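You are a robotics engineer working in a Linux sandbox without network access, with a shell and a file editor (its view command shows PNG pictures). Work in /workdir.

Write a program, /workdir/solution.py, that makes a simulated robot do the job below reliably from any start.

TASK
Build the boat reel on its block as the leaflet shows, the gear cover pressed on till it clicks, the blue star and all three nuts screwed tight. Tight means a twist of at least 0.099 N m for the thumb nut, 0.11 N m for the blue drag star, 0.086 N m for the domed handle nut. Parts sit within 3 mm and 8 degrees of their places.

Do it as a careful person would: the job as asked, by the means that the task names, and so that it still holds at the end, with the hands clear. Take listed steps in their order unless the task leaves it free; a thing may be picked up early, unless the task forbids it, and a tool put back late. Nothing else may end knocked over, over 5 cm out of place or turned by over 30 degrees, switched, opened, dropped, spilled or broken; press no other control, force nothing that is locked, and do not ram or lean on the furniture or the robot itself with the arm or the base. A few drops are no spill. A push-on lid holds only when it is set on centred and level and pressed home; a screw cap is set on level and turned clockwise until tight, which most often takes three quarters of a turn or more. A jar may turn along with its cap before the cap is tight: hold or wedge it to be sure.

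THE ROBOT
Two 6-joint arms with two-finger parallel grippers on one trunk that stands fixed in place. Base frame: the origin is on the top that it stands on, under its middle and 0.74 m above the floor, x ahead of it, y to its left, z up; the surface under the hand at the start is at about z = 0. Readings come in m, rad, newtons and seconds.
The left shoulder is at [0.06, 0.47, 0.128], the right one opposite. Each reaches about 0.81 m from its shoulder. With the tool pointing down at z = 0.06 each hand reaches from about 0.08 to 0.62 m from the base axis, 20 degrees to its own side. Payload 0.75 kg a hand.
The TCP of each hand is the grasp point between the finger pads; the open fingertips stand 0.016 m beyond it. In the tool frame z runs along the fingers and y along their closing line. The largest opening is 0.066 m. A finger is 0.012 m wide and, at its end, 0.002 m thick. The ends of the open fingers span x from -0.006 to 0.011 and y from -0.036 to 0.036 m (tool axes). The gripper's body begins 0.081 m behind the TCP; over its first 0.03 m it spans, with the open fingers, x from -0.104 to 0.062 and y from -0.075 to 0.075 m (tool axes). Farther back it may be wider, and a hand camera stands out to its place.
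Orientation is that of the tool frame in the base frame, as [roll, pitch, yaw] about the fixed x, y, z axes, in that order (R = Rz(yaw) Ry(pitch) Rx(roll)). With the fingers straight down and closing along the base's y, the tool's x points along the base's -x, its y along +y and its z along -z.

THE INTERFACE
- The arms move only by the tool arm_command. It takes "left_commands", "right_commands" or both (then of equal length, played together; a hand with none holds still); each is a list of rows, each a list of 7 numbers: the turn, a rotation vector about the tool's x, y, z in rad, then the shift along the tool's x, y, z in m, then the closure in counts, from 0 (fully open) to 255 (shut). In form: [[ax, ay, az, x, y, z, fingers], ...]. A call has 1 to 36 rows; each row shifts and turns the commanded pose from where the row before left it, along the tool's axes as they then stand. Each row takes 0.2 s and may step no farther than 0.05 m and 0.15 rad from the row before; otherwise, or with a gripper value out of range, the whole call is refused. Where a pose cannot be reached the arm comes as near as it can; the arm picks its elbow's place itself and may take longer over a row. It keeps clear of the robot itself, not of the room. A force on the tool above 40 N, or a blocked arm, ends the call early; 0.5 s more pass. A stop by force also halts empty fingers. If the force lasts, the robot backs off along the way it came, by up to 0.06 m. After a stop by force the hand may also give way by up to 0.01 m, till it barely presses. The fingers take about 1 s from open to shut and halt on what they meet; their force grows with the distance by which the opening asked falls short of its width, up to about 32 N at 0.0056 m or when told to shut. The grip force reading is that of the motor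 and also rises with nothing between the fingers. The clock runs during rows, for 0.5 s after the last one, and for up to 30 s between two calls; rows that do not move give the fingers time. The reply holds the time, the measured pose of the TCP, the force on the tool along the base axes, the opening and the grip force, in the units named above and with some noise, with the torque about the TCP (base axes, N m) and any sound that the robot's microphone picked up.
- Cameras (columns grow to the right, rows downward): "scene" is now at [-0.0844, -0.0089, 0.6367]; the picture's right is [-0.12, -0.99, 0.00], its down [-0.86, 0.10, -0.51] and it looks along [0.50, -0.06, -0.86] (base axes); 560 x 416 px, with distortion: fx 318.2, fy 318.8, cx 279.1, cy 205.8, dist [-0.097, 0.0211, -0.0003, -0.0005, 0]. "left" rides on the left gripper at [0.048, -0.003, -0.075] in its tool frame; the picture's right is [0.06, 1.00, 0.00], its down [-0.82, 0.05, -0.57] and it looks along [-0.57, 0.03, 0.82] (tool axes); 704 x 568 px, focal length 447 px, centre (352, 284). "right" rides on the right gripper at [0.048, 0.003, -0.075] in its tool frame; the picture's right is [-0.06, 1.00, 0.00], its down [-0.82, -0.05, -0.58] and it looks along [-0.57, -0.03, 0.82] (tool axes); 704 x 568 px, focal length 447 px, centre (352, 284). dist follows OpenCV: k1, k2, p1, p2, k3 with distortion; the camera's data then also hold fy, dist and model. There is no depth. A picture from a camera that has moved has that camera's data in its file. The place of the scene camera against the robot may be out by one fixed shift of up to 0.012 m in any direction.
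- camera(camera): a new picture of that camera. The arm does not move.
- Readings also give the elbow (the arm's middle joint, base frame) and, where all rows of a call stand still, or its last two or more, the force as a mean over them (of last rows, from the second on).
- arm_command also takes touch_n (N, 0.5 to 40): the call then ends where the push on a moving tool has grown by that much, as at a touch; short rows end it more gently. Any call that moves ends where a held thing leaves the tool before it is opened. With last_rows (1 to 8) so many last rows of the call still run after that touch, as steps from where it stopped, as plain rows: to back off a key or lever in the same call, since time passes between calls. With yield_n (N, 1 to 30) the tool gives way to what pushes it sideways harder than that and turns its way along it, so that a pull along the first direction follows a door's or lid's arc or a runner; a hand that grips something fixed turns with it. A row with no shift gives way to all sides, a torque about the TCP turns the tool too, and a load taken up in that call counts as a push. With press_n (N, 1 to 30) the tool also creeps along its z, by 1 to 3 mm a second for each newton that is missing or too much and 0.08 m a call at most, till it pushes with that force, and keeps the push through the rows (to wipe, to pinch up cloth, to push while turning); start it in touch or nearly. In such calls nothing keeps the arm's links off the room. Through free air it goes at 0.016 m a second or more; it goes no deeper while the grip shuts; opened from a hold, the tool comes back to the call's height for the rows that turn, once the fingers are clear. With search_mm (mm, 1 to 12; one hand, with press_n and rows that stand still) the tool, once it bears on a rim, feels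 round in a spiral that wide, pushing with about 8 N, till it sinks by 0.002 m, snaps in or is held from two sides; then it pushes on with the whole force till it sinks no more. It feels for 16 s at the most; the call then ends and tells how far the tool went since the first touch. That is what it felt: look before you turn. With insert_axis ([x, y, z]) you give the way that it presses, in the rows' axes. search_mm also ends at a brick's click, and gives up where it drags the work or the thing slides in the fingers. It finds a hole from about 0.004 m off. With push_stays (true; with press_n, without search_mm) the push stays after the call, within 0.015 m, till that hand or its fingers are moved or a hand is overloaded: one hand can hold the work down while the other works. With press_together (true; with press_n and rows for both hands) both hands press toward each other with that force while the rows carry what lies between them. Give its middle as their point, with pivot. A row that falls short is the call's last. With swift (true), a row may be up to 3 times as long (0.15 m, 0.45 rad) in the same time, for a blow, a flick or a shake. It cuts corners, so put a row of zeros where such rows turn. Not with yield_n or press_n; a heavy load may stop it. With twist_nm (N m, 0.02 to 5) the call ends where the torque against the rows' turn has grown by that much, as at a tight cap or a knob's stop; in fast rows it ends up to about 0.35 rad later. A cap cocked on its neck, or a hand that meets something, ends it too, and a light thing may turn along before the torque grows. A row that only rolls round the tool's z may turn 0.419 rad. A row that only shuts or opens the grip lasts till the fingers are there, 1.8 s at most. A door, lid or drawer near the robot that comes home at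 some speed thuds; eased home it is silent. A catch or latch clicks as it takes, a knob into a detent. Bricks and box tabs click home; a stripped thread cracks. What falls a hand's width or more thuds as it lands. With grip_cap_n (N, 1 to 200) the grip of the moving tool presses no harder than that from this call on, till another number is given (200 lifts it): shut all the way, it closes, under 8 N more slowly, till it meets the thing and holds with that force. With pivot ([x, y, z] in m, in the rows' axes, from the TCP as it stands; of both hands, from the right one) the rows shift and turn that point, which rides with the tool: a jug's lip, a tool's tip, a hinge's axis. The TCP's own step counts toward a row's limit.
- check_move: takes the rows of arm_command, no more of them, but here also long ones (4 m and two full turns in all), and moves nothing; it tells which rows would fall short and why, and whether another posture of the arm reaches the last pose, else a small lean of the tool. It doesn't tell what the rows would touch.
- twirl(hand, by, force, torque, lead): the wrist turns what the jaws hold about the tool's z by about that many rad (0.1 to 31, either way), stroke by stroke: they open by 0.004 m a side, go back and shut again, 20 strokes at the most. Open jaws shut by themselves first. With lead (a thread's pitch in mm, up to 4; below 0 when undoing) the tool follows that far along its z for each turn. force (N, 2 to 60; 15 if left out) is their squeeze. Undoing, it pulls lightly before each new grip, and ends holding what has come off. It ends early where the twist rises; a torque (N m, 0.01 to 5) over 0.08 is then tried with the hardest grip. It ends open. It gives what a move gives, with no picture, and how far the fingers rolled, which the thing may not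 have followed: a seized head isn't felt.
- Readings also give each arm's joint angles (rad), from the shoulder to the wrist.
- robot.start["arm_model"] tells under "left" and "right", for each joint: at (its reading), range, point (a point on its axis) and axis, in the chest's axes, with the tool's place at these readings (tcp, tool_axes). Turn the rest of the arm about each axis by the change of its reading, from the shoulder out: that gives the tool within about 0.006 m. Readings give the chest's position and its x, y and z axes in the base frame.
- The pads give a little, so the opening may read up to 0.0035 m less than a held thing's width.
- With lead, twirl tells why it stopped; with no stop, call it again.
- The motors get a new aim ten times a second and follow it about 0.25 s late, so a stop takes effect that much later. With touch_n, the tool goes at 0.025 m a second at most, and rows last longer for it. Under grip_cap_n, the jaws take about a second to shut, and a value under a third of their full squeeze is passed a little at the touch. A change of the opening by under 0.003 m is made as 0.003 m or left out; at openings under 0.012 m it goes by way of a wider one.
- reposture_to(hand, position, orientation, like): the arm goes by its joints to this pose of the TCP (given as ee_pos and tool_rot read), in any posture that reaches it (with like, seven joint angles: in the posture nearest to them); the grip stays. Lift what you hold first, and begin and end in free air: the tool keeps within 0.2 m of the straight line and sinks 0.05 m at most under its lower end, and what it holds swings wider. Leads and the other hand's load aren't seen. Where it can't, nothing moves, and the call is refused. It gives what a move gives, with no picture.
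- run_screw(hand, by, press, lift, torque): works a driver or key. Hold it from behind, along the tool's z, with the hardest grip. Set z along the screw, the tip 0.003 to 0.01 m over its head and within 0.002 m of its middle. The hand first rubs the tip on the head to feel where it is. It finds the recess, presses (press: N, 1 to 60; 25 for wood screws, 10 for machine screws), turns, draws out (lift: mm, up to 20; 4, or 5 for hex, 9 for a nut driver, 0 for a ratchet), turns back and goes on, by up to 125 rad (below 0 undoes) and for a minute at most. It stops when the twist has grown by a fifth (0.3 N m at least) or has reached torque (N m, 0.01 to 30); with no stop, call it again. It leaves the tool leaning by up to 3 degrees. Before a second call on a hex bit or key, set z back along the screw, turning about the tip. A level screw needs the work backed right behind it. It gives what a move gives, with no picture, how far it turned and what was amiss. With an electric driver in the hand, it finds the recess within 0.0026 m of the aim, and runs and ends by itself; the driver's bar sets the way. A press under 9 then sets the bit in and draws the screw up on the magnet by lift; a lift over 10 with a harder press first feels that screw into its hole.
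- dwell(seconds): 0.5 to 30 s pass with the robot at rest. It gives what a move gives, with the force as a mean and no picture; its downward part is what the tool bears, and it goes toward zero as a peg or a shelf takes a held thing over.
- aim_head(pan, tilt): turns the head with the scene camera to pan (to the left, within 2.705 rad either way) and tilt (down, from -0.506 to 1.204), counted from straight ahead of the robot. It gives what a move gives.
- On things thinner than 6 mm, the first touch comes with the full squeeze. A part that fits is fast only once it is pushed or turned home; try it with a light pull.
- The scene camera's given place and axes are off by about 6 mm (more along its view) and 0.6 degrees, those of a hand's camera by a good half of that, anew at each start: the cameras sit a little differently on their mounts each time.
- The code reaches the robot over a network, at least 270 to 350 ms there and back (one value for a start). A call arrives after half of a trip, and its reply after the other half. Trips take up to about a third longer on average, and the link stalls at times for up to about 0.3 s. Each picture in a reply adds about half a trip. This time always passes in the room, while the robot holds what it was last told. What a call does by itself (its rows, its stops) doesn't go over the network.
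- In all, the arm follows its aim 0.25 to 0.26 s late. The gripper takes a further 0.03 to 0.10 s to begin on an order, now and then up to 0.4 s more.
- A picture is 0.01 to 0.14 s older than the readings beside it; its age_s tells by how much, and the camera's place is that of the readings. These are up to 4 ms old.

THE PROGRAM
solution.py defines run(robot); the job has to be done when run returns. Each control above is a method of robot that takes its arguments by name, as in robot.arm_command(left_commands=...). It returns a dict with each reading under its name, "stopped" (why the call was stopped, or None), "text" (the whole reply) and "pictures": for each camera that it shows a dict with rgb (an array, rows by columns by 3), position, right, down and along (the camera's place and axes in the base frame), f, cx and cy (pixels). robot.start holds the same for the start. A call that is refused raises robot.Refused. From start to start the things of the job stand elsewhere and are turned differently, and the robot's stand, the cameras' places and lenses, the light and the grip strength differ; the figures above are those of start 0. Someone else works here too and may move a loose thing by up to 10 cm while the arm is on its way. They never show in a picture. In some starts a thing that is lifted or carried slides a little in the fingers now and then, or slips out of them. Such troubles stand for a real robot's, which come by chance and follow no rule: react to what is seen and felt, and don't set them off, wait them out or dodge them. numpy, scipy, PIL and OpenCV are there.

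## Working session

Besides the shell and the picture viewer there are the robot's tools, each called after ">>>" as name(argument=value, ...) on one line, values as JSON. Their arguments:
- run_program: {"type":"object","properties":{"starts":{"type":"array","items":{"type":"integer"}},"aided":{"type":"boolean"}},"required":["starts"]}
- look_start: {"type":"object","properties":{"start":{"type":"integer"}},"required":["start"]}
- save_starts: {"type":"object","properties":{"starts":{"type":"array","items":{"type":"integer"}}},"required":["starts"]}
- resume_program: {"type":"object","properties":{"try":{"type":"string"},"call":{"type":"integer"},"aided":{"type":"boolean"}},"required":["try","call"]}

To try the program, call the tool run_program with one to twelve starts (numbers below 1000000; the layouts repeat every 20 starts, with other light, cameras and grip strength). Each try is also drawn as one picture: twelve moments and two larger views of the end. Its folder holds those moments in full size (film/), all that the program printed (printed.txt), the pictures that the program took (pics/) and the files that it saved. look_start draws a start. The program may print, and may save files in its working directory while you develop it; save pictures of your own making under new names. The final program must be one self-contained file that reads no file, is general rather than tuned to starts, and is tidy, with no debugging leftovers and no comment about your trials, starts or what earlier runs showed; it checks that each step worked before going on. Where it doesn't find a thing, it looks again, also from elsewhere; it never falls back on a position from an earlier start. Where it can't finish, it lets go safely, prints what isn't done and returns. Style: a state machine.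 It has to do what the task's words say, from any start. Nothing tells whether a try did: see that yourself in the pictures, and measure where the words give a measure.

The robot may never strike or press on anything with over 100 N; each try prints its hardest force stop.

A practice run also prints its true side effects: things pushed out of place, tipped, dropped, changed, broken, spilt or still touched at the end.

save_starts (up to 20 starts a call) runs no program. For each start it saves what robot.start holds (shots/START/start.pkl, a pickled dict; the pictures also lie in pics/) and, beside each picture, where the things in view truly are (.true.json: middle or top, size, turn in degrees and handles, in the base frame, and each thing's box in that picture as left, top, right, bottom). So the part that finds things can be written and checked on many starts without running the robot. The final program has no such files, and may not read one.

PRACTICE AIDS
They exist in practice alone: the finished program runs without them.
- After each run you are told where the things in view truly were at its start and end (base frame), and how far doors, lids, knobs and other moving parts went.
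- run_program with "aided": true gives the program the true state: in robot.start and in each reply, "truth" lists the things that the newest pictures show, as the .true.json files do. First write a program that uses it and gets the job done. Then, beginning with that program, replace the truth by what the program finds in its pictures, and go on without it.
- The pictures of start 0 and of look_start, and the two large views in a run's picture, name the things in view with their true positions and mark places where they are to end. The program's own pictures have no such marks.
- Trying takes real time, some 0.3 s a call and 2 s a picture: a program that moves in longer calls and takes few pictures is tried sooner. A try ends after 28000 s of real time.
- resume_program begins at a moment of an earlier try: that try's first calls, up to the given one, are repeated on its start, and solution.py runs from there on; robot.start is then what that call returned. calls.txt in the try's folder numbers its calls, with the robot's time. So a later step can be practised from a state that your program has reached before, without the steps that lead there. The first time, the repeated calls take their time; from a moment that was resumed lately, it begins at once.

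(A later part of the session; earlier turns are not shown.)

```bash
cd /workdir; cat src/35_parts.py src/40_belief.py src/52_kinds.py
```

```text
# ---------------------------------------------------------------- the board and the reel's parts

BOARD_TOP, BOARD_HALF = 14 * MM, np.array([150, 275]) * MM
LEAFLET_SLOPE = 1.95
SPINDLE = np.array([-60.0, 0.0, 0.0]) * MM

# The pegs and rails on the board that hold parts ready: middle, half sizes and top, in mm.
STANDS = ((0, 180, 24, 38, 21), (85, 85, 6, 6, 25), (85, 0, 6, 6, 25), (-100, -194, 6, 6, 28),
          (80, -119, 13, 4, 21), (80, -181, 13, 4, 21))


def rounded(x, y0, y1, r0, r1):
    """A box from -x to x and y0 to y1, with corners of radius r0 at y0 and r1 at y1."""
    return np.vstack([arc(x - r1, y1 - r1, r1, 0, 90, 7), arc(r1 - x, y1 - r1, r1, 90, 180, 7),
                      arc(r0 - x, y0 + r0, r0, 180, 270, 9), arc(x - r0, y0 + r0, r0, 270, 360, 9)])


def board_shape():
    return Shape().screen(box(-150, 150, -275, 275), 0, 13.5).outline(box(-147, 147, -272, 272), 14, BLUE, 200)


def leaflet_shape():
    shape, slope = Shape().segment([0, -210, 1], [0, 210, 1], [-1, 0, 0], LIGHT, 60), np.array([1, 0, LEAFLET_SLOPE])
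    for side in (1, -1):
        foot = np.array([0, side * 210, 1])
        shape.segment(foot, foot + 45 * slope, [0, side, 0], LIGHT, 20)
    return shape


def frame_shape():
    shape, block, base = Shape(), box(-51.8, 51.8, -77.1, 62.6), rounded(28.8, -34, 33.4, 16.1, 13.7)
    shape.prism(block, 14, 28.8).outline(block, 28.8, DARK, 120)
    shape.prism(base, 28.8, 41).outline(base, 41, RED, 64)
    shape.prism(box(-22, 22, 28.3, 31.8), 58, 72).prism(box(-31, 31, 37, 39), 56, 70)
    for side in (1, -1):
        clamp = box(*sorted([side * 28, side * 44]), -21, 21)
        shape.prism(clamp, 28.8, 38.7).outline(clamp, 38.7, LIGHT, 40)
        shape.ring(side * 37.2, 11, 3.3, 42.5, count=12).ring(side * 37.2, -11, 3.3, 42.5, count=12)
        for x, y, radius in ((21.9, 23.7, 4.56), (18.9, -26.2, 3.7)):
            shape.cylinder(side * x, y, radius, 41, 84.5, flank=8).ring(side * x, y, radius, 84.5, count=16)
        shape.cylinder(side * 21.9, 23.7, 2.9, 84.5, 102.3, flank=5).ring(side * 21.9, 23.7, 2.5, 102.3, count=12)
    return shape.cylinder(0, 0, 2, 41, 106.6, flank=10).ring(0, 0, 2, 106.6, count=12).ring(0, 0, 4.56, 43.6, count=16)


def plate_shape():
    edge = rounded(28.7, -53.9, 33.1, 25.8, 13.9)
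    shape = Shape().prism(edge, 0, 8).outline(edge, 8, RED, 80).ring(0, 0, 2.9, 8, RED, 12, hole=True)
    for side in (1, -1):
        shape.ring(side * 21.9, 23.7, 3.6, 8, RED, 12, hole=True)
    shape.cylinder(0, -24.5, 3.95, 8, 53.5, flank=10).ring(0, -24.5, 3.95, 53.5, count=12)
    return shape.cylinder(0, -24.5, 2.5, 53.5, 64, flank=3).ring(0, -24.5, 2.5, 63.5, count=12)


def spool_shape():
    shape = Shape().cylinder(0, 0, 24.7, 0, 2.5).cylinder(0, 0, 23.1, 2.5, 37, BRASS, 8).cylinder(0, 0, 24.7, 37, 39.5)
    shape.ring(0, 0, 24.8, 39.4, count=48).ring(0, 0, 2.9, 39.4, count=16, hole=True)
    return shape.ring(0, 0, 23.2, 3.2, BRASS, 40).ring(0, 0, 24.8, 0.8, count=40)


def thumb_nut_shape():
    shape = Shape().cylinder(0, 0, 7.8, 4, 15, flank=5).cylinder(0, 0, 5.7, 0, 4, flank=2)
    shape.ring(0, 0, 7.8, 15, count=32).ring(0, 0, 3, 15, count=20, hole=True)
    return shape.ring(0, 0, 7.8, 4, count=24).ring(0, 0, 3, 0, count=20, hole=True).ring(0, 0, 5.7, 0, count=20)


def pinion_shape():
    shape = Shape().cylinder(0, 0, 6.3, 0, 13, flank=4).ring(0, 0, 6.2, 13, count=24, weight=0.5)
    return shape.ring(0, 0, 2.66, 13.1, count=20, hole=True).ring(0, 0, 2.66, 0, count=20, hole=True).ring(0, 0, 6.2, 0, weight=0.3)


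def gear_shape():
    shape = Shape().cylinder(0, 0, 17.6, 0, 9).ring(0, 0, 17.8, 9, BRASS, 48, weight=0.3).ring(0, 0, 17.8, 0, BRASS, 48, weight=0.3)
    return shape.ring(0, 0, 4.25, 9, count=24, hole=True)


def black_disc_shape():
    return Shape().cylinder(0, 0, 15.1, 0.5, 3.5).ring(0, 0, 15.1, 3.5, DARK, 40).ring(0, 0, 15.1, 0.5, DARK, 40)


def steel_disc_shape():
    return Shape().cylinder(0, 0, 14.8, 0, 4).ring(0, 0, 14.8, 4, count=40).ring(0, 0, 4.25, 4, count=20, hole=True)


def egg(big, small, apart):
    angle = math.degrees(math.asin((big - small) / apart))
    return np.vstack([arc(0, apart, small, angle, 180 - angle, 13), arc(0, 0, big, 180 - angle, 360 + angle, 29)])


def cover_shape():
    edge = egg(23.5, 12.35, 24.7)
    shape = Shape().prism(edge, 0, 21.6).outline(edge, 21.6, count=64).outline(edge, 0.2, count=48)
    return shape.ring(0, 0, 10.4, 22.3, BRASS, 24).ring(0, 0, 7.76, 22.3, BRASS, 20, hole=True)


def sleeve_shape():
    shape = Shape().cylinder(0, 0, 6.8, 0, 16, BRASS, 5)
    for z in (0.1, 15.9):
        shape.ring(0, 0, 6.8, z, count=28).ring(0, 0, 4.25, z, count=20, hole=True)
    return shape


def star_shape():
    shape = Shape().ring(0, 0, 4.24, 8.9, BLUE, 16, hole=True)
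    for k in range(5):
        turn = rot_z((72 * k - 90) * DEG)
        lobe = np.array([[11.1, -5.86, 0], [24.5, -4.5, 0], [26, -2.2, 0], [26, 2.2, 0], [24.5, 4.5, 0], [11.1, 5.86, 0]]) @ turn.T
        shape.prism(np.vstack([[0, 0], lobe[:, :2]]), 0, 8.9)
        for z, cue in ((0.2, BLUE), (8.9, ANY)):
            for first, outward, count in ((0, -turn[:, 1], 5), (2, turn[:, 0], 3), (4, turn[:, 1], 5)):
                shape.segment(lobe[first] + z * UP, lobe[first + 1] + z * UP, outward, cue, count)
    return shape


def crank_shape():
    bar = np.array([[8.86, 0], [6.27, 42], [-6.27, 42], [-8.86, 0], [-6.27, -42], [6.27, -42]])
    shape = Shape().prism(bar, 0, 4).ring(0, 0, 2.75, 4, count=16, hole=True)
    for end in (1, -1):
        shape.cylinder(0, end * 41, 8.1, 14, 24, DARK, 3).cylinder(0, end * 41, 5, 4, 14).ring(0, end * 41, 7, 26.5, DARK, 16)
        for side in (1, -1):
            shape.segment([side * 8.86, 0, 4], [side * 6.8, end * 33.6, 4], [side, 0, 0], count=12)
    return shape


def domed_nut_shape():
    shape = Shape().cylinder(0, 0, 7.8, 0, 9.8, BRASS, 4).cylinder(0, 0, 5, 9.8, 12.8)
    return shape.ring(0, 0, 7.8, 9.8, BRASS, 32).ring(0, 0, 7.8, 0.2, count=24)
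# ---------------------------------------------------------------- what is known, and how well

def spread(shift, turn, height=None, spin=None):
    """The six sigmas of a pose, from mm and degrees."""
    return np.array([shift * MM, shift * MM, (shift if height is None else height) * MM,
                     turn * DEG, turn * DEG, (turn if spin is None else spin) * DEG])


class Unknown:
    """A vector or a pose whose error has a slot in the joint covariance."""

    def __init__(self, belief, value, sigma):
        self.value = value
        size = len(belief.cov)
        self.slot = slice(size, size + len(sigma))
        belief.cov = np.pad(belief.cov, (0, len(sigma)))
        belief.unknowns.append(self)
        belief.forget(self, sigma)

    def nudge(self, step):
        self.value = self.value.nudged(step) if isinstance(self.value, Pose) else self.value + step


class Belief:
    """A Kalman filter over the arms' errors, the cameras' mounts and the places of the parts."""

    def __init__(self):
        self.cov, self.unknowns = np.zeros((0, 0)), []

    def forget(self, unknown, sigma):
        self.cov[unknown.slot, :] = self.cov[:, unknown.slot] = 0
        self.loosen(unknown, sigma)

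    def loosen(self, unknown, sigma):
        self.cov[unknown.slot, unknown.slot] += np.diag(np.square(sigma))

    def redefine(self, unknown, rows):
        """From now on the unknown's error is rows @ (all errors so far)."""
        self.cov[unknown.slot, :] = rows @ self.cov
        self.cov[:, unknown.slot] = self.cov @ rows.T

    def nudge(self, step):
        for unknown in self.unknowns:
            unknown.nudge(step[unknown.slot])

    def observe(self, rows, misfit, sigma):
        """Take in that rows @ errors = misfit, give or take sigma."""
        gain = np.linalg.solve(rows @ self.cov @ rows.T + np.diag(np.square(sigma)), rows @ self.cov).T
        self.nudge(gain @ misfit)
        self.cov -= gain @ rows @ self.cov

    def snapshot(self):
        return self.cov.copy(), [unknown.value for unknown in self.unknowns]

    def restore(self, snapshot):
        self.cov = snapshot[0].copy()
        for unknown, value in zip(self.unknowns, snapshot[1]):
            unknown.value = value

    def absorb(self, view, camera, bodies, others=(), widest=8.0, first=0.0):
        """Fit the bodies' edges to a picture, from a first step on. Gives the share and number of edge points found of each."""
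        size = len(self.cov)
        total, cov = np.zeros(size) + first, self.cov
        self.nudge(total)
        motions = [body.twists() - camera.twists() for body in bodies]
        spreads = [self._pixel_spread(view, camera, body, motion) for body, motion in zip(bodies, motions)]
        spreads = np.minimum(spreads, widest)
        while True:
            view.pose = camera.pose
            found = [Edges(view, body, (*bodies, *others), 2 + 2.5 * spread) for body, spread in zip(bodies, spreads)]
            for _ in range(3):
                info, pull, eye = np.zeros((size, size)), np.zeros(size), camera.pose
                for edges, motion, spread in zip(found, motions, spreads):
                    if len(edges.points) > 3:
                        hessian, gradient = edges.normal_equations(eye, edges.body.pose, spread)
                        info += motion.T @ hessian @ motion
                        pull -= motion.T @ gradient
                cov = np.linalg.solve(np.eye(size) + self.cov @ info, self.cov)
                step = cov @ (pull + info @ total) - total
                self.nudge(step)
                total += step
            if spreads.max() <= FINE_PIXELS:
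                break
            spreads = np.maximum(spreads * 0.6, FINE_PIXELS)
        self.cov, view.pose = (cov + cov.T) / 2, camera.pose
        return [edges.support(view.pose, edges.body.pose) for edges in found]

    def _pixel_spread(self, view, camera, body, motion):
        """How far the body may lie from where it is expected in the picture."""
        point = body.pose(body.shape.points.mean(axis=0))
        shift = np.linalg.inv(twists_about(point, np.eye(3))) @ motion
        cov = shift @ self.cov @ shift.T
        ray = point - camera.pose.p
        lateral = np.trace(cov[:3, :3]) - unit(ray) @ cov[:3, :3] @ unit(ray)
        turn = np.trace(cov[3:, 3:]) * body.shape.points.var(axis=0).sum() / 3
        return max(1.3, math.sqrt(max(lateral + turn, 0)) * view.f / np.linalg.norm(ray))

    def lock_on(self, view, camera, bodies, others=()):
        """Search widely for where the bodies, which stand together, appear in the picture, and fit them there."""
        rng, motion = np.random.default_rng(0), bodies[0].twists() - camera.twists()
        probes = []
        for body in bodies:
            points, _, outward, cues, weights = body.shape.edges(body.pose.inv()(camera.pose.p))
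            probes.append((body.pose(points[cues != ANY]), outward[cues != ANY] @ body.pose.R.T,
                           cues[cues != ANY], weights[cues != ANY]))
        points, outward, cues, weights = (np.concatenate(column) for column in zip(*probes))
        view.pose, prior = camera.pose, motion @ self.cov @ motion.T + 1e-12 * np.eye(6)
        pixel = np.linalg.norm(points.mean(axis=0) - view.pose.p) / view.f
        mean, cov = np.zeros(6), 1.5 * prior
        for width, count in ((15, 1500), (12, 500), (9, 400), (7, 300), (5.5, 300), (4, 300), (3, 300)):
            twists = rng.multivariate_normal(mean, cov, count)
            turns = Rotation.from_rotvec(twists[:, 3:]).as_matrix().transpose(0, 2, 1)
            scores = boldness(view, points @ turns + twists[:, None, :3], outward @ turns, cues, weights, width * pixel)
            scores -= 0.002 * np.sum(twists @ np.linalg.inv(prior) * twists, axis=1)
            best = twists[np.argsort(-scores)[:25]]
            mean, cov = best.mean(axis=0), 1.3 * np.cov(best.T) + 0.1 * cov
        first = self.cov @ motion.T @ np.linalg.solve(prior, mean)
        return self.absorb(view, camera, bodies, others, widest=5, first=first)
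# ---------------------------------------------------------------- how each kind of part is held, and where it goes

LEANS = (0, -10, 10, -20, 20, -30, 30, -40, 40, 50)
SMALL_LEANS = (-3, 3, -5, 5, -7, 7, -8.5, 8.5)
TIPPING_LEANS = (-43, 47, -50, 90, -90, 130, 137, 140, -130, -133, -140, 180)
ROUND = 24


def rim_points(x0, x1, y0, y1, z, spacing):
    """Points round a level rectangle, in m; all is given in mm."""
    xs, ys = (np.linspace(a, b, math.ceil((b - a) / spacing) + 1) for a, b in ((x0, x1), (y0, y1)))
    return np.array([(x, y, z) for x in xs for y in ys if x in (xs[0], xs[-1]) or y in (ys[0], ys[-1])]) * MM


def finger_points(width, gap):
    """The room that the fingers need to close from gap to width, in the tool frame."""
    one = np.vstack([rim_points(-2.6 - 0.358 * back, 7.6 + 0.2 * back, width * 500, gap * 500 + 2 + 0.447 * back,
                                16 - back, 5 + back / 5) for back in (0, 3, 7, 12, 18, 25, 33, 43, 55, 70)])
    return np.vstack([one, one * [1, -1, 1]])


HAND_POINTS = np.vstack(
    [rim_points(-28, 28, -75, 75, z, 15) for z in (-70, -95)] + [rim_points(-9, 9, -60, 60, -70, 15)]
    + [rim_points(-104, -28, -22, 22, z, 15) for z in (-85, -112, -140)]
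    + [rim_points(36, 62, -20, 20, z, 14) for z in (-66, -100)]
    + [rim_points(-35, 35, -35, 35, z, 24) for z in (-130, -165, -200, -235)])


class Hold(Pose):
    """The tool's pose in a part's axes, with the width between the fingers and a cost for being insecure."""

    def __init__(self, point, R, pad, width, cost):
        super().__init__((np.array(point) - R @ pad) * MM, R)
        self.width, self.cost = width, cost


class Kind:
    """A kind of part. Lengths are given in mm.

    The fingers close across width at the point grip, along the part's y turned by each of sides, with
    their tips depth beyond it, or least at need. twins is the number of turns about z that leave the
    part the same. stand is the place (x, y, z) on the board that is made to hold it.
    """

    def __init__(self, name, shape, colour, width, grip, depth, least, twins=ROUND, sides=(0,), two_ended=False,
                 torque=0.0, stand=None):
        self.name, self.shape, self.colour, self.width, self.twins = name, shape, colour, width * MM, twins
        self.stand = stand and Pose(np.array(stand) * MM)
        self.grip, self.depth, self.least, self.sides = np.array(grip) * MM, depth, least, sides
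        self.two_ended, self.torque = two_ended, torque
        self.height, self.radius = shape.skin[:, 2].max(), np.linalg.norm(shape.skin[:, :2], axis=1).max()
        self.middle = (shape.skin.min(axis=0) + shape.skin.max(axis=0)) / 2
        self.size = np.linalg.norm(shape.skin - self.middle, axis=1).max()
        self.rolls = twins == ROUND and self.height > 1.3 * self.radius
        self.fingers = finger_points(self.width, min(max(self.width, self.height * self.rolls) + 6 * MM, OPEN))
        leans = LEANS + SMALL_LEANS * bool(torque) + TIPPING_LEANS * bool(self.rolls)
        self.holds = [self._hold(side, lean, short, higher=(self.middle - self.grip)[2] / MM * (abs(lean) > 60))
                      for side in sides for lean in leans for short in (0, 2)]

    def _hold(self, side, lean, short, aside=0.0, higher=0.0, spin=0.0):
        R = rot_z((side + spin) * DEG) @ DOWN @ rot_y(lean * DEG)
        middle = 0.5 if self.torque and abs(lean) < 15 else 2.5
        cost = 0.4 * short + 0.15 * aside ** 2 + 0.1 * higher ** 2 + abs(wrap(side, 90)) / 20
        return Hold(self.grip / MM + higher * UP, R, [middle + aside, 0, 16 - self.depth + short], self.width, cost)

    def odd_holds(self, count=500):
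        """Less usual holds, for a part in a tight spot: off the middle, shallow, or by its ends."""
        rng, holds = np.random.default_rng(0), []
        for k in range(count):
            lean = rng.uniform(-180, 180) if self.rolls and k % 2 else rng.uniform(-45, 52)
            lying = 50 < abs(lean) < 130
            holds.append(self._hold(rng.choice(self.sides), lean, rng.uniform(0, self.depth - self.least), rng.uniform(-3, 3),
                                    rng.uniform(-3, 3) * lying, rng.uniform(-7.5, 7.5) * (self.twins == ROUND)))
            if self.rolls and k % 5 == 0:
                side, aside = rng.choice([1, -1]), rng.uniform(-3, 3)
                R = rot_z(rng.uniform(-0.8, 0.8)) @ np.array([[0, 0, 1], [side, 0, 0], [0, side, 0]])
                holds.append(Hold(self.height * 500 * UP, R, [2.5 + aside, 0, rng.uniform(11, 14)], self.height, 1 + 0.15 * aside ** 2))
        return holds

    def ways(self):
        """The ways in which the part rests on a level top: for each, its orientations all round."""
        ways = [[np.eye(3)] if self.twins == ROUND else [rot_z(yaw * DEG) for yaw in range(0, 360 // self.twins, 15)]]
        if self.rolls:
            ways.append([rot_z(yaw * DEG) @ rot_y(math.pi / 2) for yaw in range(0, 180 if self.two_ended else 360, 15)])
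        return ways + [[rot_y(math.pi)]] * (self.name == "thumb nut")

    def likenesses(self, pose):
        """The poses in which the part is the same as in this one. A round one gets its y level."""
        if self.twins == ROUND and pose.tilt > 2 * DEG:
            pose = pose * Pose(R=rot_z(math.atan2(pose.R[2, 1], pose.R[2, 0])))
        ends = [Pose()] + [Pose([0, 0, self.height], rot_y(math.pi))] * self.two_ended
        return [pose * end * Pose(R=rot_z(2 * math.pi * k / self.twins)) for end in ends for k in range(self.twins)]


def make_kinds():
    return {kind.name: kind for kind in (
        Kind("spool", spool_shape(), ANY, 49.4, (0, 0, 32), 10, 5, two_ended=True),
        Kind("side plate", plate_shape(), RED, 57.4, (0, -9, 4), 6, 2, twins=1, sides=(90, -90), stand=(0, 189.6, 21)),
        Kind("thumb nut", thumb_nut_shape(), LIGHT, 15.8, (0, 0, 9.5), 5, 0, torque=0.099),
        Kind("main gear", gear_shape(), BRASS, 35.8, (0, 0, 6), 3.5, 0.5, two_ended=True, stand=(90, 170, 14)),
        Kind("pinion", pinion_shape(), LIGHT, 12.8, (0, 0, 8), 4.5, 0, two_ended=True),
        Kind("black disc", black_disc_shape(), DARK, 30, (0, 0, 2), 3.5, 0.5, two_ended=True, stand=(85, 85, 21)),
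        Kind("steel disc", steel_disc_shape(), LIGHT, 30, (0, 0, 2), 3.5, 0.5, two_ended=True, stand=(85, 0, 21)),
        Kind("gear cover", cover_shape(), DARK, 47, (0, 1, 16), 8, -1, twins=1, sides=(90, -90, 75, 105, -75, -105)),
        Kind("sleeve", sleeve_shape(), BRASS, 13.8, (0, 0, 10.5), 4.5, 0, two_ended=True),
        Kind("drag star", star_shape(), BLUE, 42.2, (0, -4.9, 4.5), 5.5, 2, twins=5, sides=(0, 180), torque=0.11,
             stand=(-100, -194, 21)),
        Kind("crank", crank_shape(), ANY, 17.6, (0, 0, 2), 3.5, 0.5, twins=2, sides=(90,), stand=(80, -149.5, 21)),
        Kind("domed nut", domed_nut_shape(), BRASS, 15.8, (0, 0, 6), 3.5, 0.5, torque=0.086))}


class Seat:
    """Where a part goes: on a pin of the host, at (x, y, z) in the host's axes. Lengths are given in mm.

    rims are the heights of the ends and shoulders that it has to pass, and leave is how far over the
    seat it is let go or its thread starts.
    """

    def __init__(self, kind, host, x, y, z, rims, leave):
        self.kind, self.host, self.point = kind, host, np.array([x, y, z]) * MM
        self.rims, self.leave = [(rim - z) * MM for rim in rims], leave * MM
        self.top = self.rims[0]


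SEATED = 2.6 * MM

# In the leaflet's order.
SEATS = (
    Seat("spool", "frame", 0, 0, 43.6, [106.4], 2),
    Seat("side plate", "frame", 0, 0, 84.5, [106.4, 102.3], 1.5),
    Seat("thumb nut", "frame", 21.9, 23.7, 92.5, [102.3], 6),
    Seat("thumb nut", "frame", -21.9, 23.7, 92.5, [102.3], 6),
    Seat("main gear", "side plate", 0, -24.5, 8, [64, 53.5], 2),
    Seat("pinion", "frame", 0, 0, 92.5, [106.4], 3),
    Seat("black disc", "side plate", 0, -24.5, 17, [64, 53.5], 5),
    Seat("steel disc", "side plate", 0, -24.5, 21, [64, 53.5], 3),
    Seat("gear cover", "side plate", 0, -24.5, 8, [64], 2),
    Seat("sleeve", "side plate", 0, -24.5, 25, [64, 53.5], 4),
    Seat("drag star", "side plate", 0, -24.5, 41, [64, 53.5], 7),
    Seat("crank", "side plate", 0, -24.5, 53.5, [64], 2),
    Seat("domed nut", "side plate", 0, -24.5, 56.8, [64], 5))
```

```bash
cd /workdir; cat src/50_arm.py
```

```text
# ---------------------------------------------------------------- the arms

SHOULDER = np.array([0.06, -0.47, 0.128])
UPPER_ARM, FOREARM, HAND = np.array([0.05955, 0.0, 0.3]), 0.3, 0.1997
JOINTS_LOW = np.array([-1.2, -1.7, 0.45, -1.7, 0.25, -3.0])
JOINTS_HIGH = np.array([1.322, 1.19, 2.9, 1.7, 2.16, 3.0])
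DOWN = np.diag([-1.0, 1.0, -1.0])
OPEN = 0.066
TIP = 0.016


def level(yaw):
    """The tool pointing down, turned about the vertical."""
    return rot_z(yaw) @ DOWN


def forward(mirror, q):
    """The tool's pose in the base frame, and the joints' twists. mirror is 1 on the right, -1 on the left."""
    p, R, twists = SHOULDER * [1, mirror, 1], np.eye(3), []
    links = (None, UPPER_ARM, FOREARM * UP, None, None, HAND * UP)
    for angle, link, rolls in zip(q, links, (True, False, False, True, False, True)):
        axis = mirror * R[:, 2] if rolls else R[:, 1]
        twists.append(np.r_[np.cross(p, axis), axis])
        R = R @ (rot_z(mirror * angle) if rolls else rot_y(angle))
        p = p if link is None else p + R @ link
    return Pose(p, R), np.array(twists).T


def inverse(mirror, p, R):
    """The joint angles for any number of tool poses. Beyond the reach, the elbow comes out straight."""
    wrist = p - R[..., 2] * HAND - SHOULDER * [1, mirror, 1]
    upper, kink = np.linalg.norm(UPPER_ARM), math.atan2(UPPER_ARM[0], UPPER_ARM[2])
    waist = np.arctan2(wrist[..., 1], wrist[..., 0])
    bend = np.arccos(np.clip((np.sum(wrist ** 2, axis=-1) - upper ** 2 - FOREARM ** 2) / (2 * upper * FOREARM), -1, 1))
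    pitch = (np.arctan2(np.hypot(wrist[..., 0], wrist[..., 1]), wrist[..., 2])
             - np.arctan2(FOREARM * np.sin(bend), upper + FOREARM * np.cos(bend)))
    c, s, cp, sp = np.cos(waist), np.sin(waist), np.cos(pitch + bend), np.sin(pitch + bend)
    rest = np.stack([np.stack([c * cp, s * cp, -sp], -1), np.stack([-s, c, 0 * c], -1),
                     np.stack([c * sp, s * sp, cp], -1)], -2) @ R
    return np.stack([mirror * waist, pitch - kink, bend + kink, mirror * np.arctan2(rest[..., 1, 2], rest[..., 0, 2]),
                     np.arccos(np.clip(rest[..., 2, 2], -1, 1)),
                     mirror * np.arctan2(rest[..., 2, 1], -rest[..., 2, 0])], -1)


def finger_shape(gap):
    """The edges of both fingers that the hand's camera sees, in the tool frame."""
    shape = Shape()
    for side in (1, -1):
        near, far = np.array([7.5, side * gap * 500, 16]), np.array([-2.55, side * gap * 500, 16])
        outer = near + [0, side * 1.56, 0]
        back, inward = np.array([0.199, side * 0.447, -1]), np.array([-0.358, side * 0.1, -1])
        shape.segment(near - [1, 0, 0], far + [1, 0, 0], [0, -side, 0], DARK, 8)
        shape.segment(near + [0, side * 0.4, 0], outer - [0, side * 0.4, 0], [1, 0, 0.3], DARK, 2)
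        shape.segment(outer + back, outer + 28 * back, [1, side, 0], DARK, 16)
        shape.segment(far + inward, far + 45 * inward, [-1, -side, 0], DARK, 20)
    return shape


class Placed(Body):
    """A camera or a thing whose pose is estimated, on the table or riding on an arm's tool."""

    def __init__(self, belief, shape, pose, sigma, carrier=None):
        self.belief, self.shape, self.carrier = belief, shape, carrier
        self.place = Unknown(belief, pose, sigma)

    @property
    def pose(self):
        return self.carrier.pose * self.place.value if self.carrier else self.place.value

    def twists(self):
        """How it moves with each of the estimated errors."""
        rows = self.carrier.twists() if self.carrier else np.zeros((6, len(self.belief.cov)))
        rows[:, self.place.slot] = twists_about(self.pose.p, self.carrier.pose.R if self.carrier else np.eye(3))
        return rows

    def hand_to(self, carrier):
        """Let it ride on another carrier (None: the table), where it is now."""
        pose, motion = self.pose, self.twists()
        self.carrier, self.place.value = carrier, carrier.pose.inv() * pose if carrier else pose
        frame = twists_about(pose.p, carrier.pose.R if carrier else np.eye(3))
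        self.belief.redefine(self.place, np.linalg.solve(frame, motion - carrier.twists() if carrier else motion))


class Arm:
    """One arm: where its tool truly is on the board, and how to move it in spite of friction."""

    WOBBLE = np.array([0.4 * MM] * 3 + [0.1 * DEG] * 3)

    def __init__(self, robot, side, belief):
        self.robot, self.side, self.belief = robot, side, belief
        self.mirror = 1 if side == "right" else -1
        self.base = Unknown(belief, Pose(), [10 * MM, 10 * MM, 1.5 * MM, 0.2 * DEG, 0.2 * DEG, 1 * DEG])
        self.offsets = Unknown(belief, np.zeros(6), np.array([2, 1.5, 2, 6, 3, 5]) * DEG)
        self.backlash = Unknown(belief, np.zeros(6), np.array([0.1, 0.05, 0.05, 0.15, 0.1, 0.15]) * DEG)
        self.sag = Unknown(belief, np.zeros(2), [1 * DEG] * 2)
        self.wobble = Unknown(belief, np.zeros(6), self.WOBBLE)
        self.play, self.bias, self.friction = np.zeros(6), np.zeros(6), np.full(6, 0.003)
        self.aim, self.aim_known, self.diverted, self.reply = self._read_pose(robot.start), False, False, robot.start
        self.q, self.gap, self.closure, self.clicked = inverse(self.mirror, self.aim.p, self.aim.R), OPEN, 0, False
        self.given_mount = self.aim.inv() * View(robot.start["pictures"][side]).pose
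        self.camera = Placed(belief, None, self.given_mount, [3.5 * MM, 2 * MM, 4.5 * MM] + [0.4 * DEG] * 3, self)
        self.fingers = Placed(belief, finger_shape(OPEN), Pose(), [0.1 * MM] * 3 + [0.05 * DEG] * 3, self)
        self._update()
        tool_shift = np.linalg.inv(twists_about(self.pose.p, np.eye(3)))[:3] @ self.twists()
        tool_shift[:, self.base.slot] = 0
        belief.observe(tool_shift, np.zeros(3), [8 * MM] * 3)

    def _read_pose(self, reply):
        return Pose(reply[self.side + "_ee_pos"], Rotation.from_euler("xyz", reply[self.side + "_tool_rot"]).as_matrix())

    @staticmethod
    def _levers(q):
        """How hard gravity bends the shoulder and the elbow, from the middle of the work area on."""
        fore = np.sin(q[..., 1] + q[..., 2])
        return np.stack([0.55 * (np.sin(q[..., 1] + 0.2) - 0.5) + 0.45 * (fore - 1), fore - 1], -1)

    def _errors(self, q):
        errors = self.offsets.value + self.backlash.value * self.play + 0 * q
        errors[..., 1:3] += self.sag.value * self._levers(q)
        return errors

    def _update(self):
        """Work out the true pose anew if the readings or the estimates have changed."""
        key = np.r_[self.q + self._errors(self.q), self.base.value.p, self.wobble.value].tobytes()
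        if key != getattr(self, "_key", None):
            tool, self._joint_twists = forward(self.mirror, self.q + self._errors(self.q))
            self._key, self._pose = key, (self.base.value * tool).nudged(self.wobble.value)

    @property
    def pose(self):
        self._update()
        return self._pose

    def pose_at(self, q):
        """Where the tool truly would be at these joint readings."""
        return (self.base.value * forward(self.mirror, q + self._errors(q))[0]).nudged(self.wobble.value)

    def twists(self):
        self._update()
        base, rows = self.base.value, np.zeros((6, len(self.belief.cov)))
        joints = twists_about(base.p, base.R) @ self._joint_twists
        rows[:, self.base.slot] = twists_about(base.p, np.eye(3))
        rows[:, self.offsets.slot] = joints
        rows[:, self.backlash.slot] = joints * self.play
        rows[:, self.sag.slot] = joints[:, 1:3] * self._levers(self.q)
        rows[:, self.wobble.slot] = twists_about(self._pose.p, np.eye(3))
        return rows

    def joints_for(self, p, R):
        """The joint readings at which the tool truly has these poses."""
        back, wobble = self.base.value.inv(), self.wobble.value
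        q = inverse(self.mirror, back(p - wobble[:3]), back.R @ rot(-wobble[3:]) @ R)
        q = q - self._errors(q - self.offsets.value)
        q[..., 5] = wrap(q[..., 5])
        return q

    def room(self, p, R):
        """How far the joints stay from their limits at these poses (rad; below 0: out of reach)."""
        q = self.joints_for(p, R)
        straight = q[..., 2] + self.offsets.value[2] - 0.3
        radius = np.linalg.norm(UPPER_ARM) * np.sin(q[..., 1] + 0.196) + FOREARM * np.sin(q[..., 1] + q[..., 2])
        limits = np.minimum(q - JOINTS_LOW, JOINTS_HIGH - q).min(axis=-1)
        return np.minimum(np.minimum(limits, straight), 3 * (radius - 0.18))

    def _moved_to(self, q, via=()):
        """Take in new joint readings, reached by way of the given ones."""
        way = np.diff([self.q, *via, q], axis=0)
        for step in way:
            self.play = np.clip(self.play + step / 0.002, -1, 1)
        keep = math.exp(-np.sum(np.abs(way) * [1, 1, 1, 0.5, 0.5, 0.15]) / 0.6)
        rows = np.zeros((6, len(self.belief.cov)))
        rows[:, self.wobble.slot] = keep * np.eye(6)
        self.belief.redefine(self.wobble, rows)
        self.belief.loosen(self.wobble, self.WOBBLE * math.sqrt(1 - keep ** 2))
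        self.q, self.wobble.value = q, keep * self.wobble.value

    def take_in(self, reply, via=(), steered=False):
        """Note the readings. After a stop, or where the robot steered by itself, the aim is not the one sent."""
        read = self._read_pose(reply)
        self._moved_to(inverse(self.mirror, read.p, read.R), via)
        self.gap, self.reply = reply[self.side + "_finger_gap"], reply
        self.diverted = steered or bool(reply["stopped"]) or "out of reach" in reply["text"]
        self.clicked |= bool(re.search("heard:.*(snap|click)", reply["text"]))
        if self.diverted:
            self.aim, self.aim_known = forward(self.mirror, self.q + self.bias)[0] if reply["stopped"] else read, False

    def picture(self):
        return self.mask_fingers(View(self.robot.camera(camera=self.side)["pictures"][self.side]))

    def mask_fingers(self, view):
        covered, y = np.zeros((view.height, view.width), np.uint8), self.gap * 500
        finger = np.array([[7.5, y, 16], [7.5, y + 1.6, 16], [16.5, y + 21.7, -29], [16.5, y + 120, -29],
                           [-25, y + 120, -50], [-26.1, y + 6.6, -50], [-2.5, y, 16]]) * MM
        for side in (1, -1):
            corners = view.project(finger * [1, side, 1], self.camera.place.value)[0]
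            cv2.fillPoly(covered, [np.round(corners).astype(np.int32)], 1)
        view.free, view.pose = cv2.dilate(covered, np.ones((9, 9), np.uint8)) == 0, self.camera.pose
        return view

    def _rows(self, aims):
        """Rows that lead through the aims. The robot keeps four decimals, and so does the aim that is noted."""
        rows = []
        for aim in aims:
            whole = aim.minus(self.aim)
            for left in range(math.ceil(max(np.linalg.norm(whole[3:]) / 0.149, np.linalg.norm(whole[:3]) / 0.048, 1e-6)), 0, -1):
                step = self.aim.inv() * aim
                turn, shift = np.round(rotvec(step.R) / left, 4), np.round(step.p / left, 4)
                rows.append([*turn.tolist(), *shift.tolist(), self.closure])
                self.aim = self.aim * Pose(shift, rot(turn))
        return rows

    @property
    def still(self):
        return [0, 0, 0, 0, 0, 0, self.closure]

    def send(self, rows, via=(), **options):
        for first in range(0, len(rows), 36):
            reply = self.robot.arm_command(**{self.side + "_commands": rows[first:first + 36]}, **options)
            if reply["stopped"]:
                break
        self.take_in(reply, via, "press_n" in options)
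        return reply

    def drive(self, path, free=True, rest=1, **options):
        """Lead the joints through the path. Each aim runs ahead by the joint's friction.

        In free air, what is left over at the end goes into the estimates of friction and sag, or of the aim.
        """
        at, lead, aims = self.q.copy(), np.zeros(6), []
        for q in path:
            moves = np.abs(q - at) > [0.0006, 0.0005, 0.0006, 0.0008, 0.0008, 0.003]
            lead, at = np.where(moves, np.sign(q - at), lead), np.where(moves, q, at)
            aims.append(forward(self.mirror, at + self.bias + lead * self.friction)[0])
        reply = self.send(self._rows(aims) + [self.still] * rest, path[:-1], **options)
        left = np.clip(at - self.q, -0.02, 0.02)
        if free and not self.diverted and not self.aim_known:
            self.aim = forward(self.mirror, inverse(self.mirror, self.aim.p, self.aim.R) - 0.6 * left)[0]
        elif free and not self.diverted:
            self.bias = np.clip(self.bias + (0.6 if len(path) > 8 else 0.35) * left, -0.035, 0.035)
            self.friction = np.clip(self.friction + 0.15 * left * lead, 0.0005, 0.025)
        return reply

    def renew_aim(self):
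        """In free air: give the aim outright, so that it is known again."""
        aim = forward(self.mirror, np.clip(self.q + self.bias, JOINTS_LOW, JOINTS_HIGH))[0]
        position, angles = np.round(aim.p + 4 * MM * UP, 4), np.round(Rotation.from_matrix(aim.R).as_euler("xyz"), 3)
        self.aim_known = True
        try:
            reply = self.robot.reposture_to(hand=self.side, position=position.tolist(), orientation=angles.tolist(),
                                            like=self.reply[self.side + "_joint angles"])
        except self.robot.Refused:
            return
        self.aim = Pose(position, Rotation.from_euler("xyz", angles).as_matrix())
        self.take_in(reply)

    def learn_friction(self):
        """Rock all joints slowly to and fro, and see how far each trails its aim."""
        middle, trails = inverse(self.mirror, self.aim.p, self.aim.R) - [0.03, 0.02, 0, 0, 0, 0], []
        for side in (1, -1, 1, -1):
            swing = side * np.array([0.015, 0.025, 0.02, 0.03, 0.02, 0.025])
            self.send(self._rows([forward(self.mirror, middle + share * swing)[0] for share in np.linspace(0, 1, 8)]))
            trails.append(middle + swing - self.q)
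        self.bias = np.mean(trails, axis=0)
        self.friction = np.maximum(np.mean(trails[::2], axis=0) - self.bias, 0.001)

    def line(self, start, goal, pace, ease):
        """Joint readings along a straight line, from the readings start to the tool pose goal."""
        first = self.pose_at(start)
        end = self.joints_for(goal.p, goal.R)
        swing = rotvec(turn_between(first.R[:, 2], goal.R[:, 2]))
        count = math.ceil(max(np.linalg.norm(goal.p - first.p) / pace, np.linalg.norm(swing) / (3 * pace),
                              abs(end[5] - start[5]) / 0.14, 1e-6))
        shares = np.arange(1, count + 1) / count
        if ease:
            shares = np.r_[shares[:-1], 1 - np.array([0.5, 0.22, 0.08, 0.02, 0]) / count]
        path = self.joints_for(first.p + shares[:, None] * (goal.p - first.p),
                               np.array([rot(swing * share) @ first.R for share in shares]))
        path[:, 5] = start[5] + shares * (end[5] - start[5])
        return list(path)

    def go(self, *goals, pace=0.03, **options):
        """Move the tool in straight lines through the poses."""
        path = [self.q]
        for goal in goals:
            path += self.line(path[-1], goal, pace, goal is goals[-1])
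        return self.drive(path[1:], **options)

    def edge(self, shift, turn=0.0, point=(0, 0, 0), **options):
        """Shift a point of the tool a little and roll the tool, by the shoulder and the wrist alone."""
        joints = twists_about(self.base.value.p, self.base.value.R) @ self._joint_twists
        speeds = np.linalg.inv(twists_about(self.pose(point), np.eye(3))) @ joints
        used, step = [1, 3, 4, 5], np.zeros(6)
        step[used] = np.linalg.solve(np.vstack([speeds[:3], speeds[5]])[:, used], np.r_[shift, turn])
        step[5] *= abs(step[5]) > 0.008
        count = max(3, math.ceil(np.linalg.norm(shift) / (2 * MM)))
        return self.drive([self.q + step * (k + 1) / count for k in range(count)], **options)

    def settle(self, goal, point=(0, 0, 0), within=0.4 * MM, tries=6):
        """Correct what friction has left over, till a point of the tool is where it would be at goal."""
        for _ in range(tries):
            shift, turn = goal(point) - self.pose(point), goal.minus(self.pose)[3:]
            if np.linalg.norm(shift) > 5 * MM or np.linalg.norm(turn[:2]) > 1.8 * DEG:
                self.go(goal)
            elif np.linalg.norm(shift[:2]) > within or abs(shift[2]) > 2 * within or abs(turn[2]) > 0.8 * DEG:
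                self.edge(shift, turn[2], point)
            else:
                return True
        return False

    @property
    def roll(self):
        """The last joint's angle, counted about the tool's z."""
        return self.mirror * self.q[5]

    def roll_to(self, roll):
        """Roll the tool quickly about its own z."""
        count = math.ceil(abs(roll - self.roll) / 0.4 - 0.05)
        if count > 0:
            step = round((roll - self.roll) / (count + 0.05), 4)
            self.aim *= Pose(R=rot_z(step * count))
            self.send([[0, 0, step, 0, 0, 0, self.closure]] * count + [self.still])

    def grip(self, gap, rest=2, **options):
        """Open or close the fingers to a gap."""
        self.closure = int(round(255 * np.clip(1 - gap / OPEN, 0, 1)))
        return self.send([self.still] * (1 + rest), **options)
```

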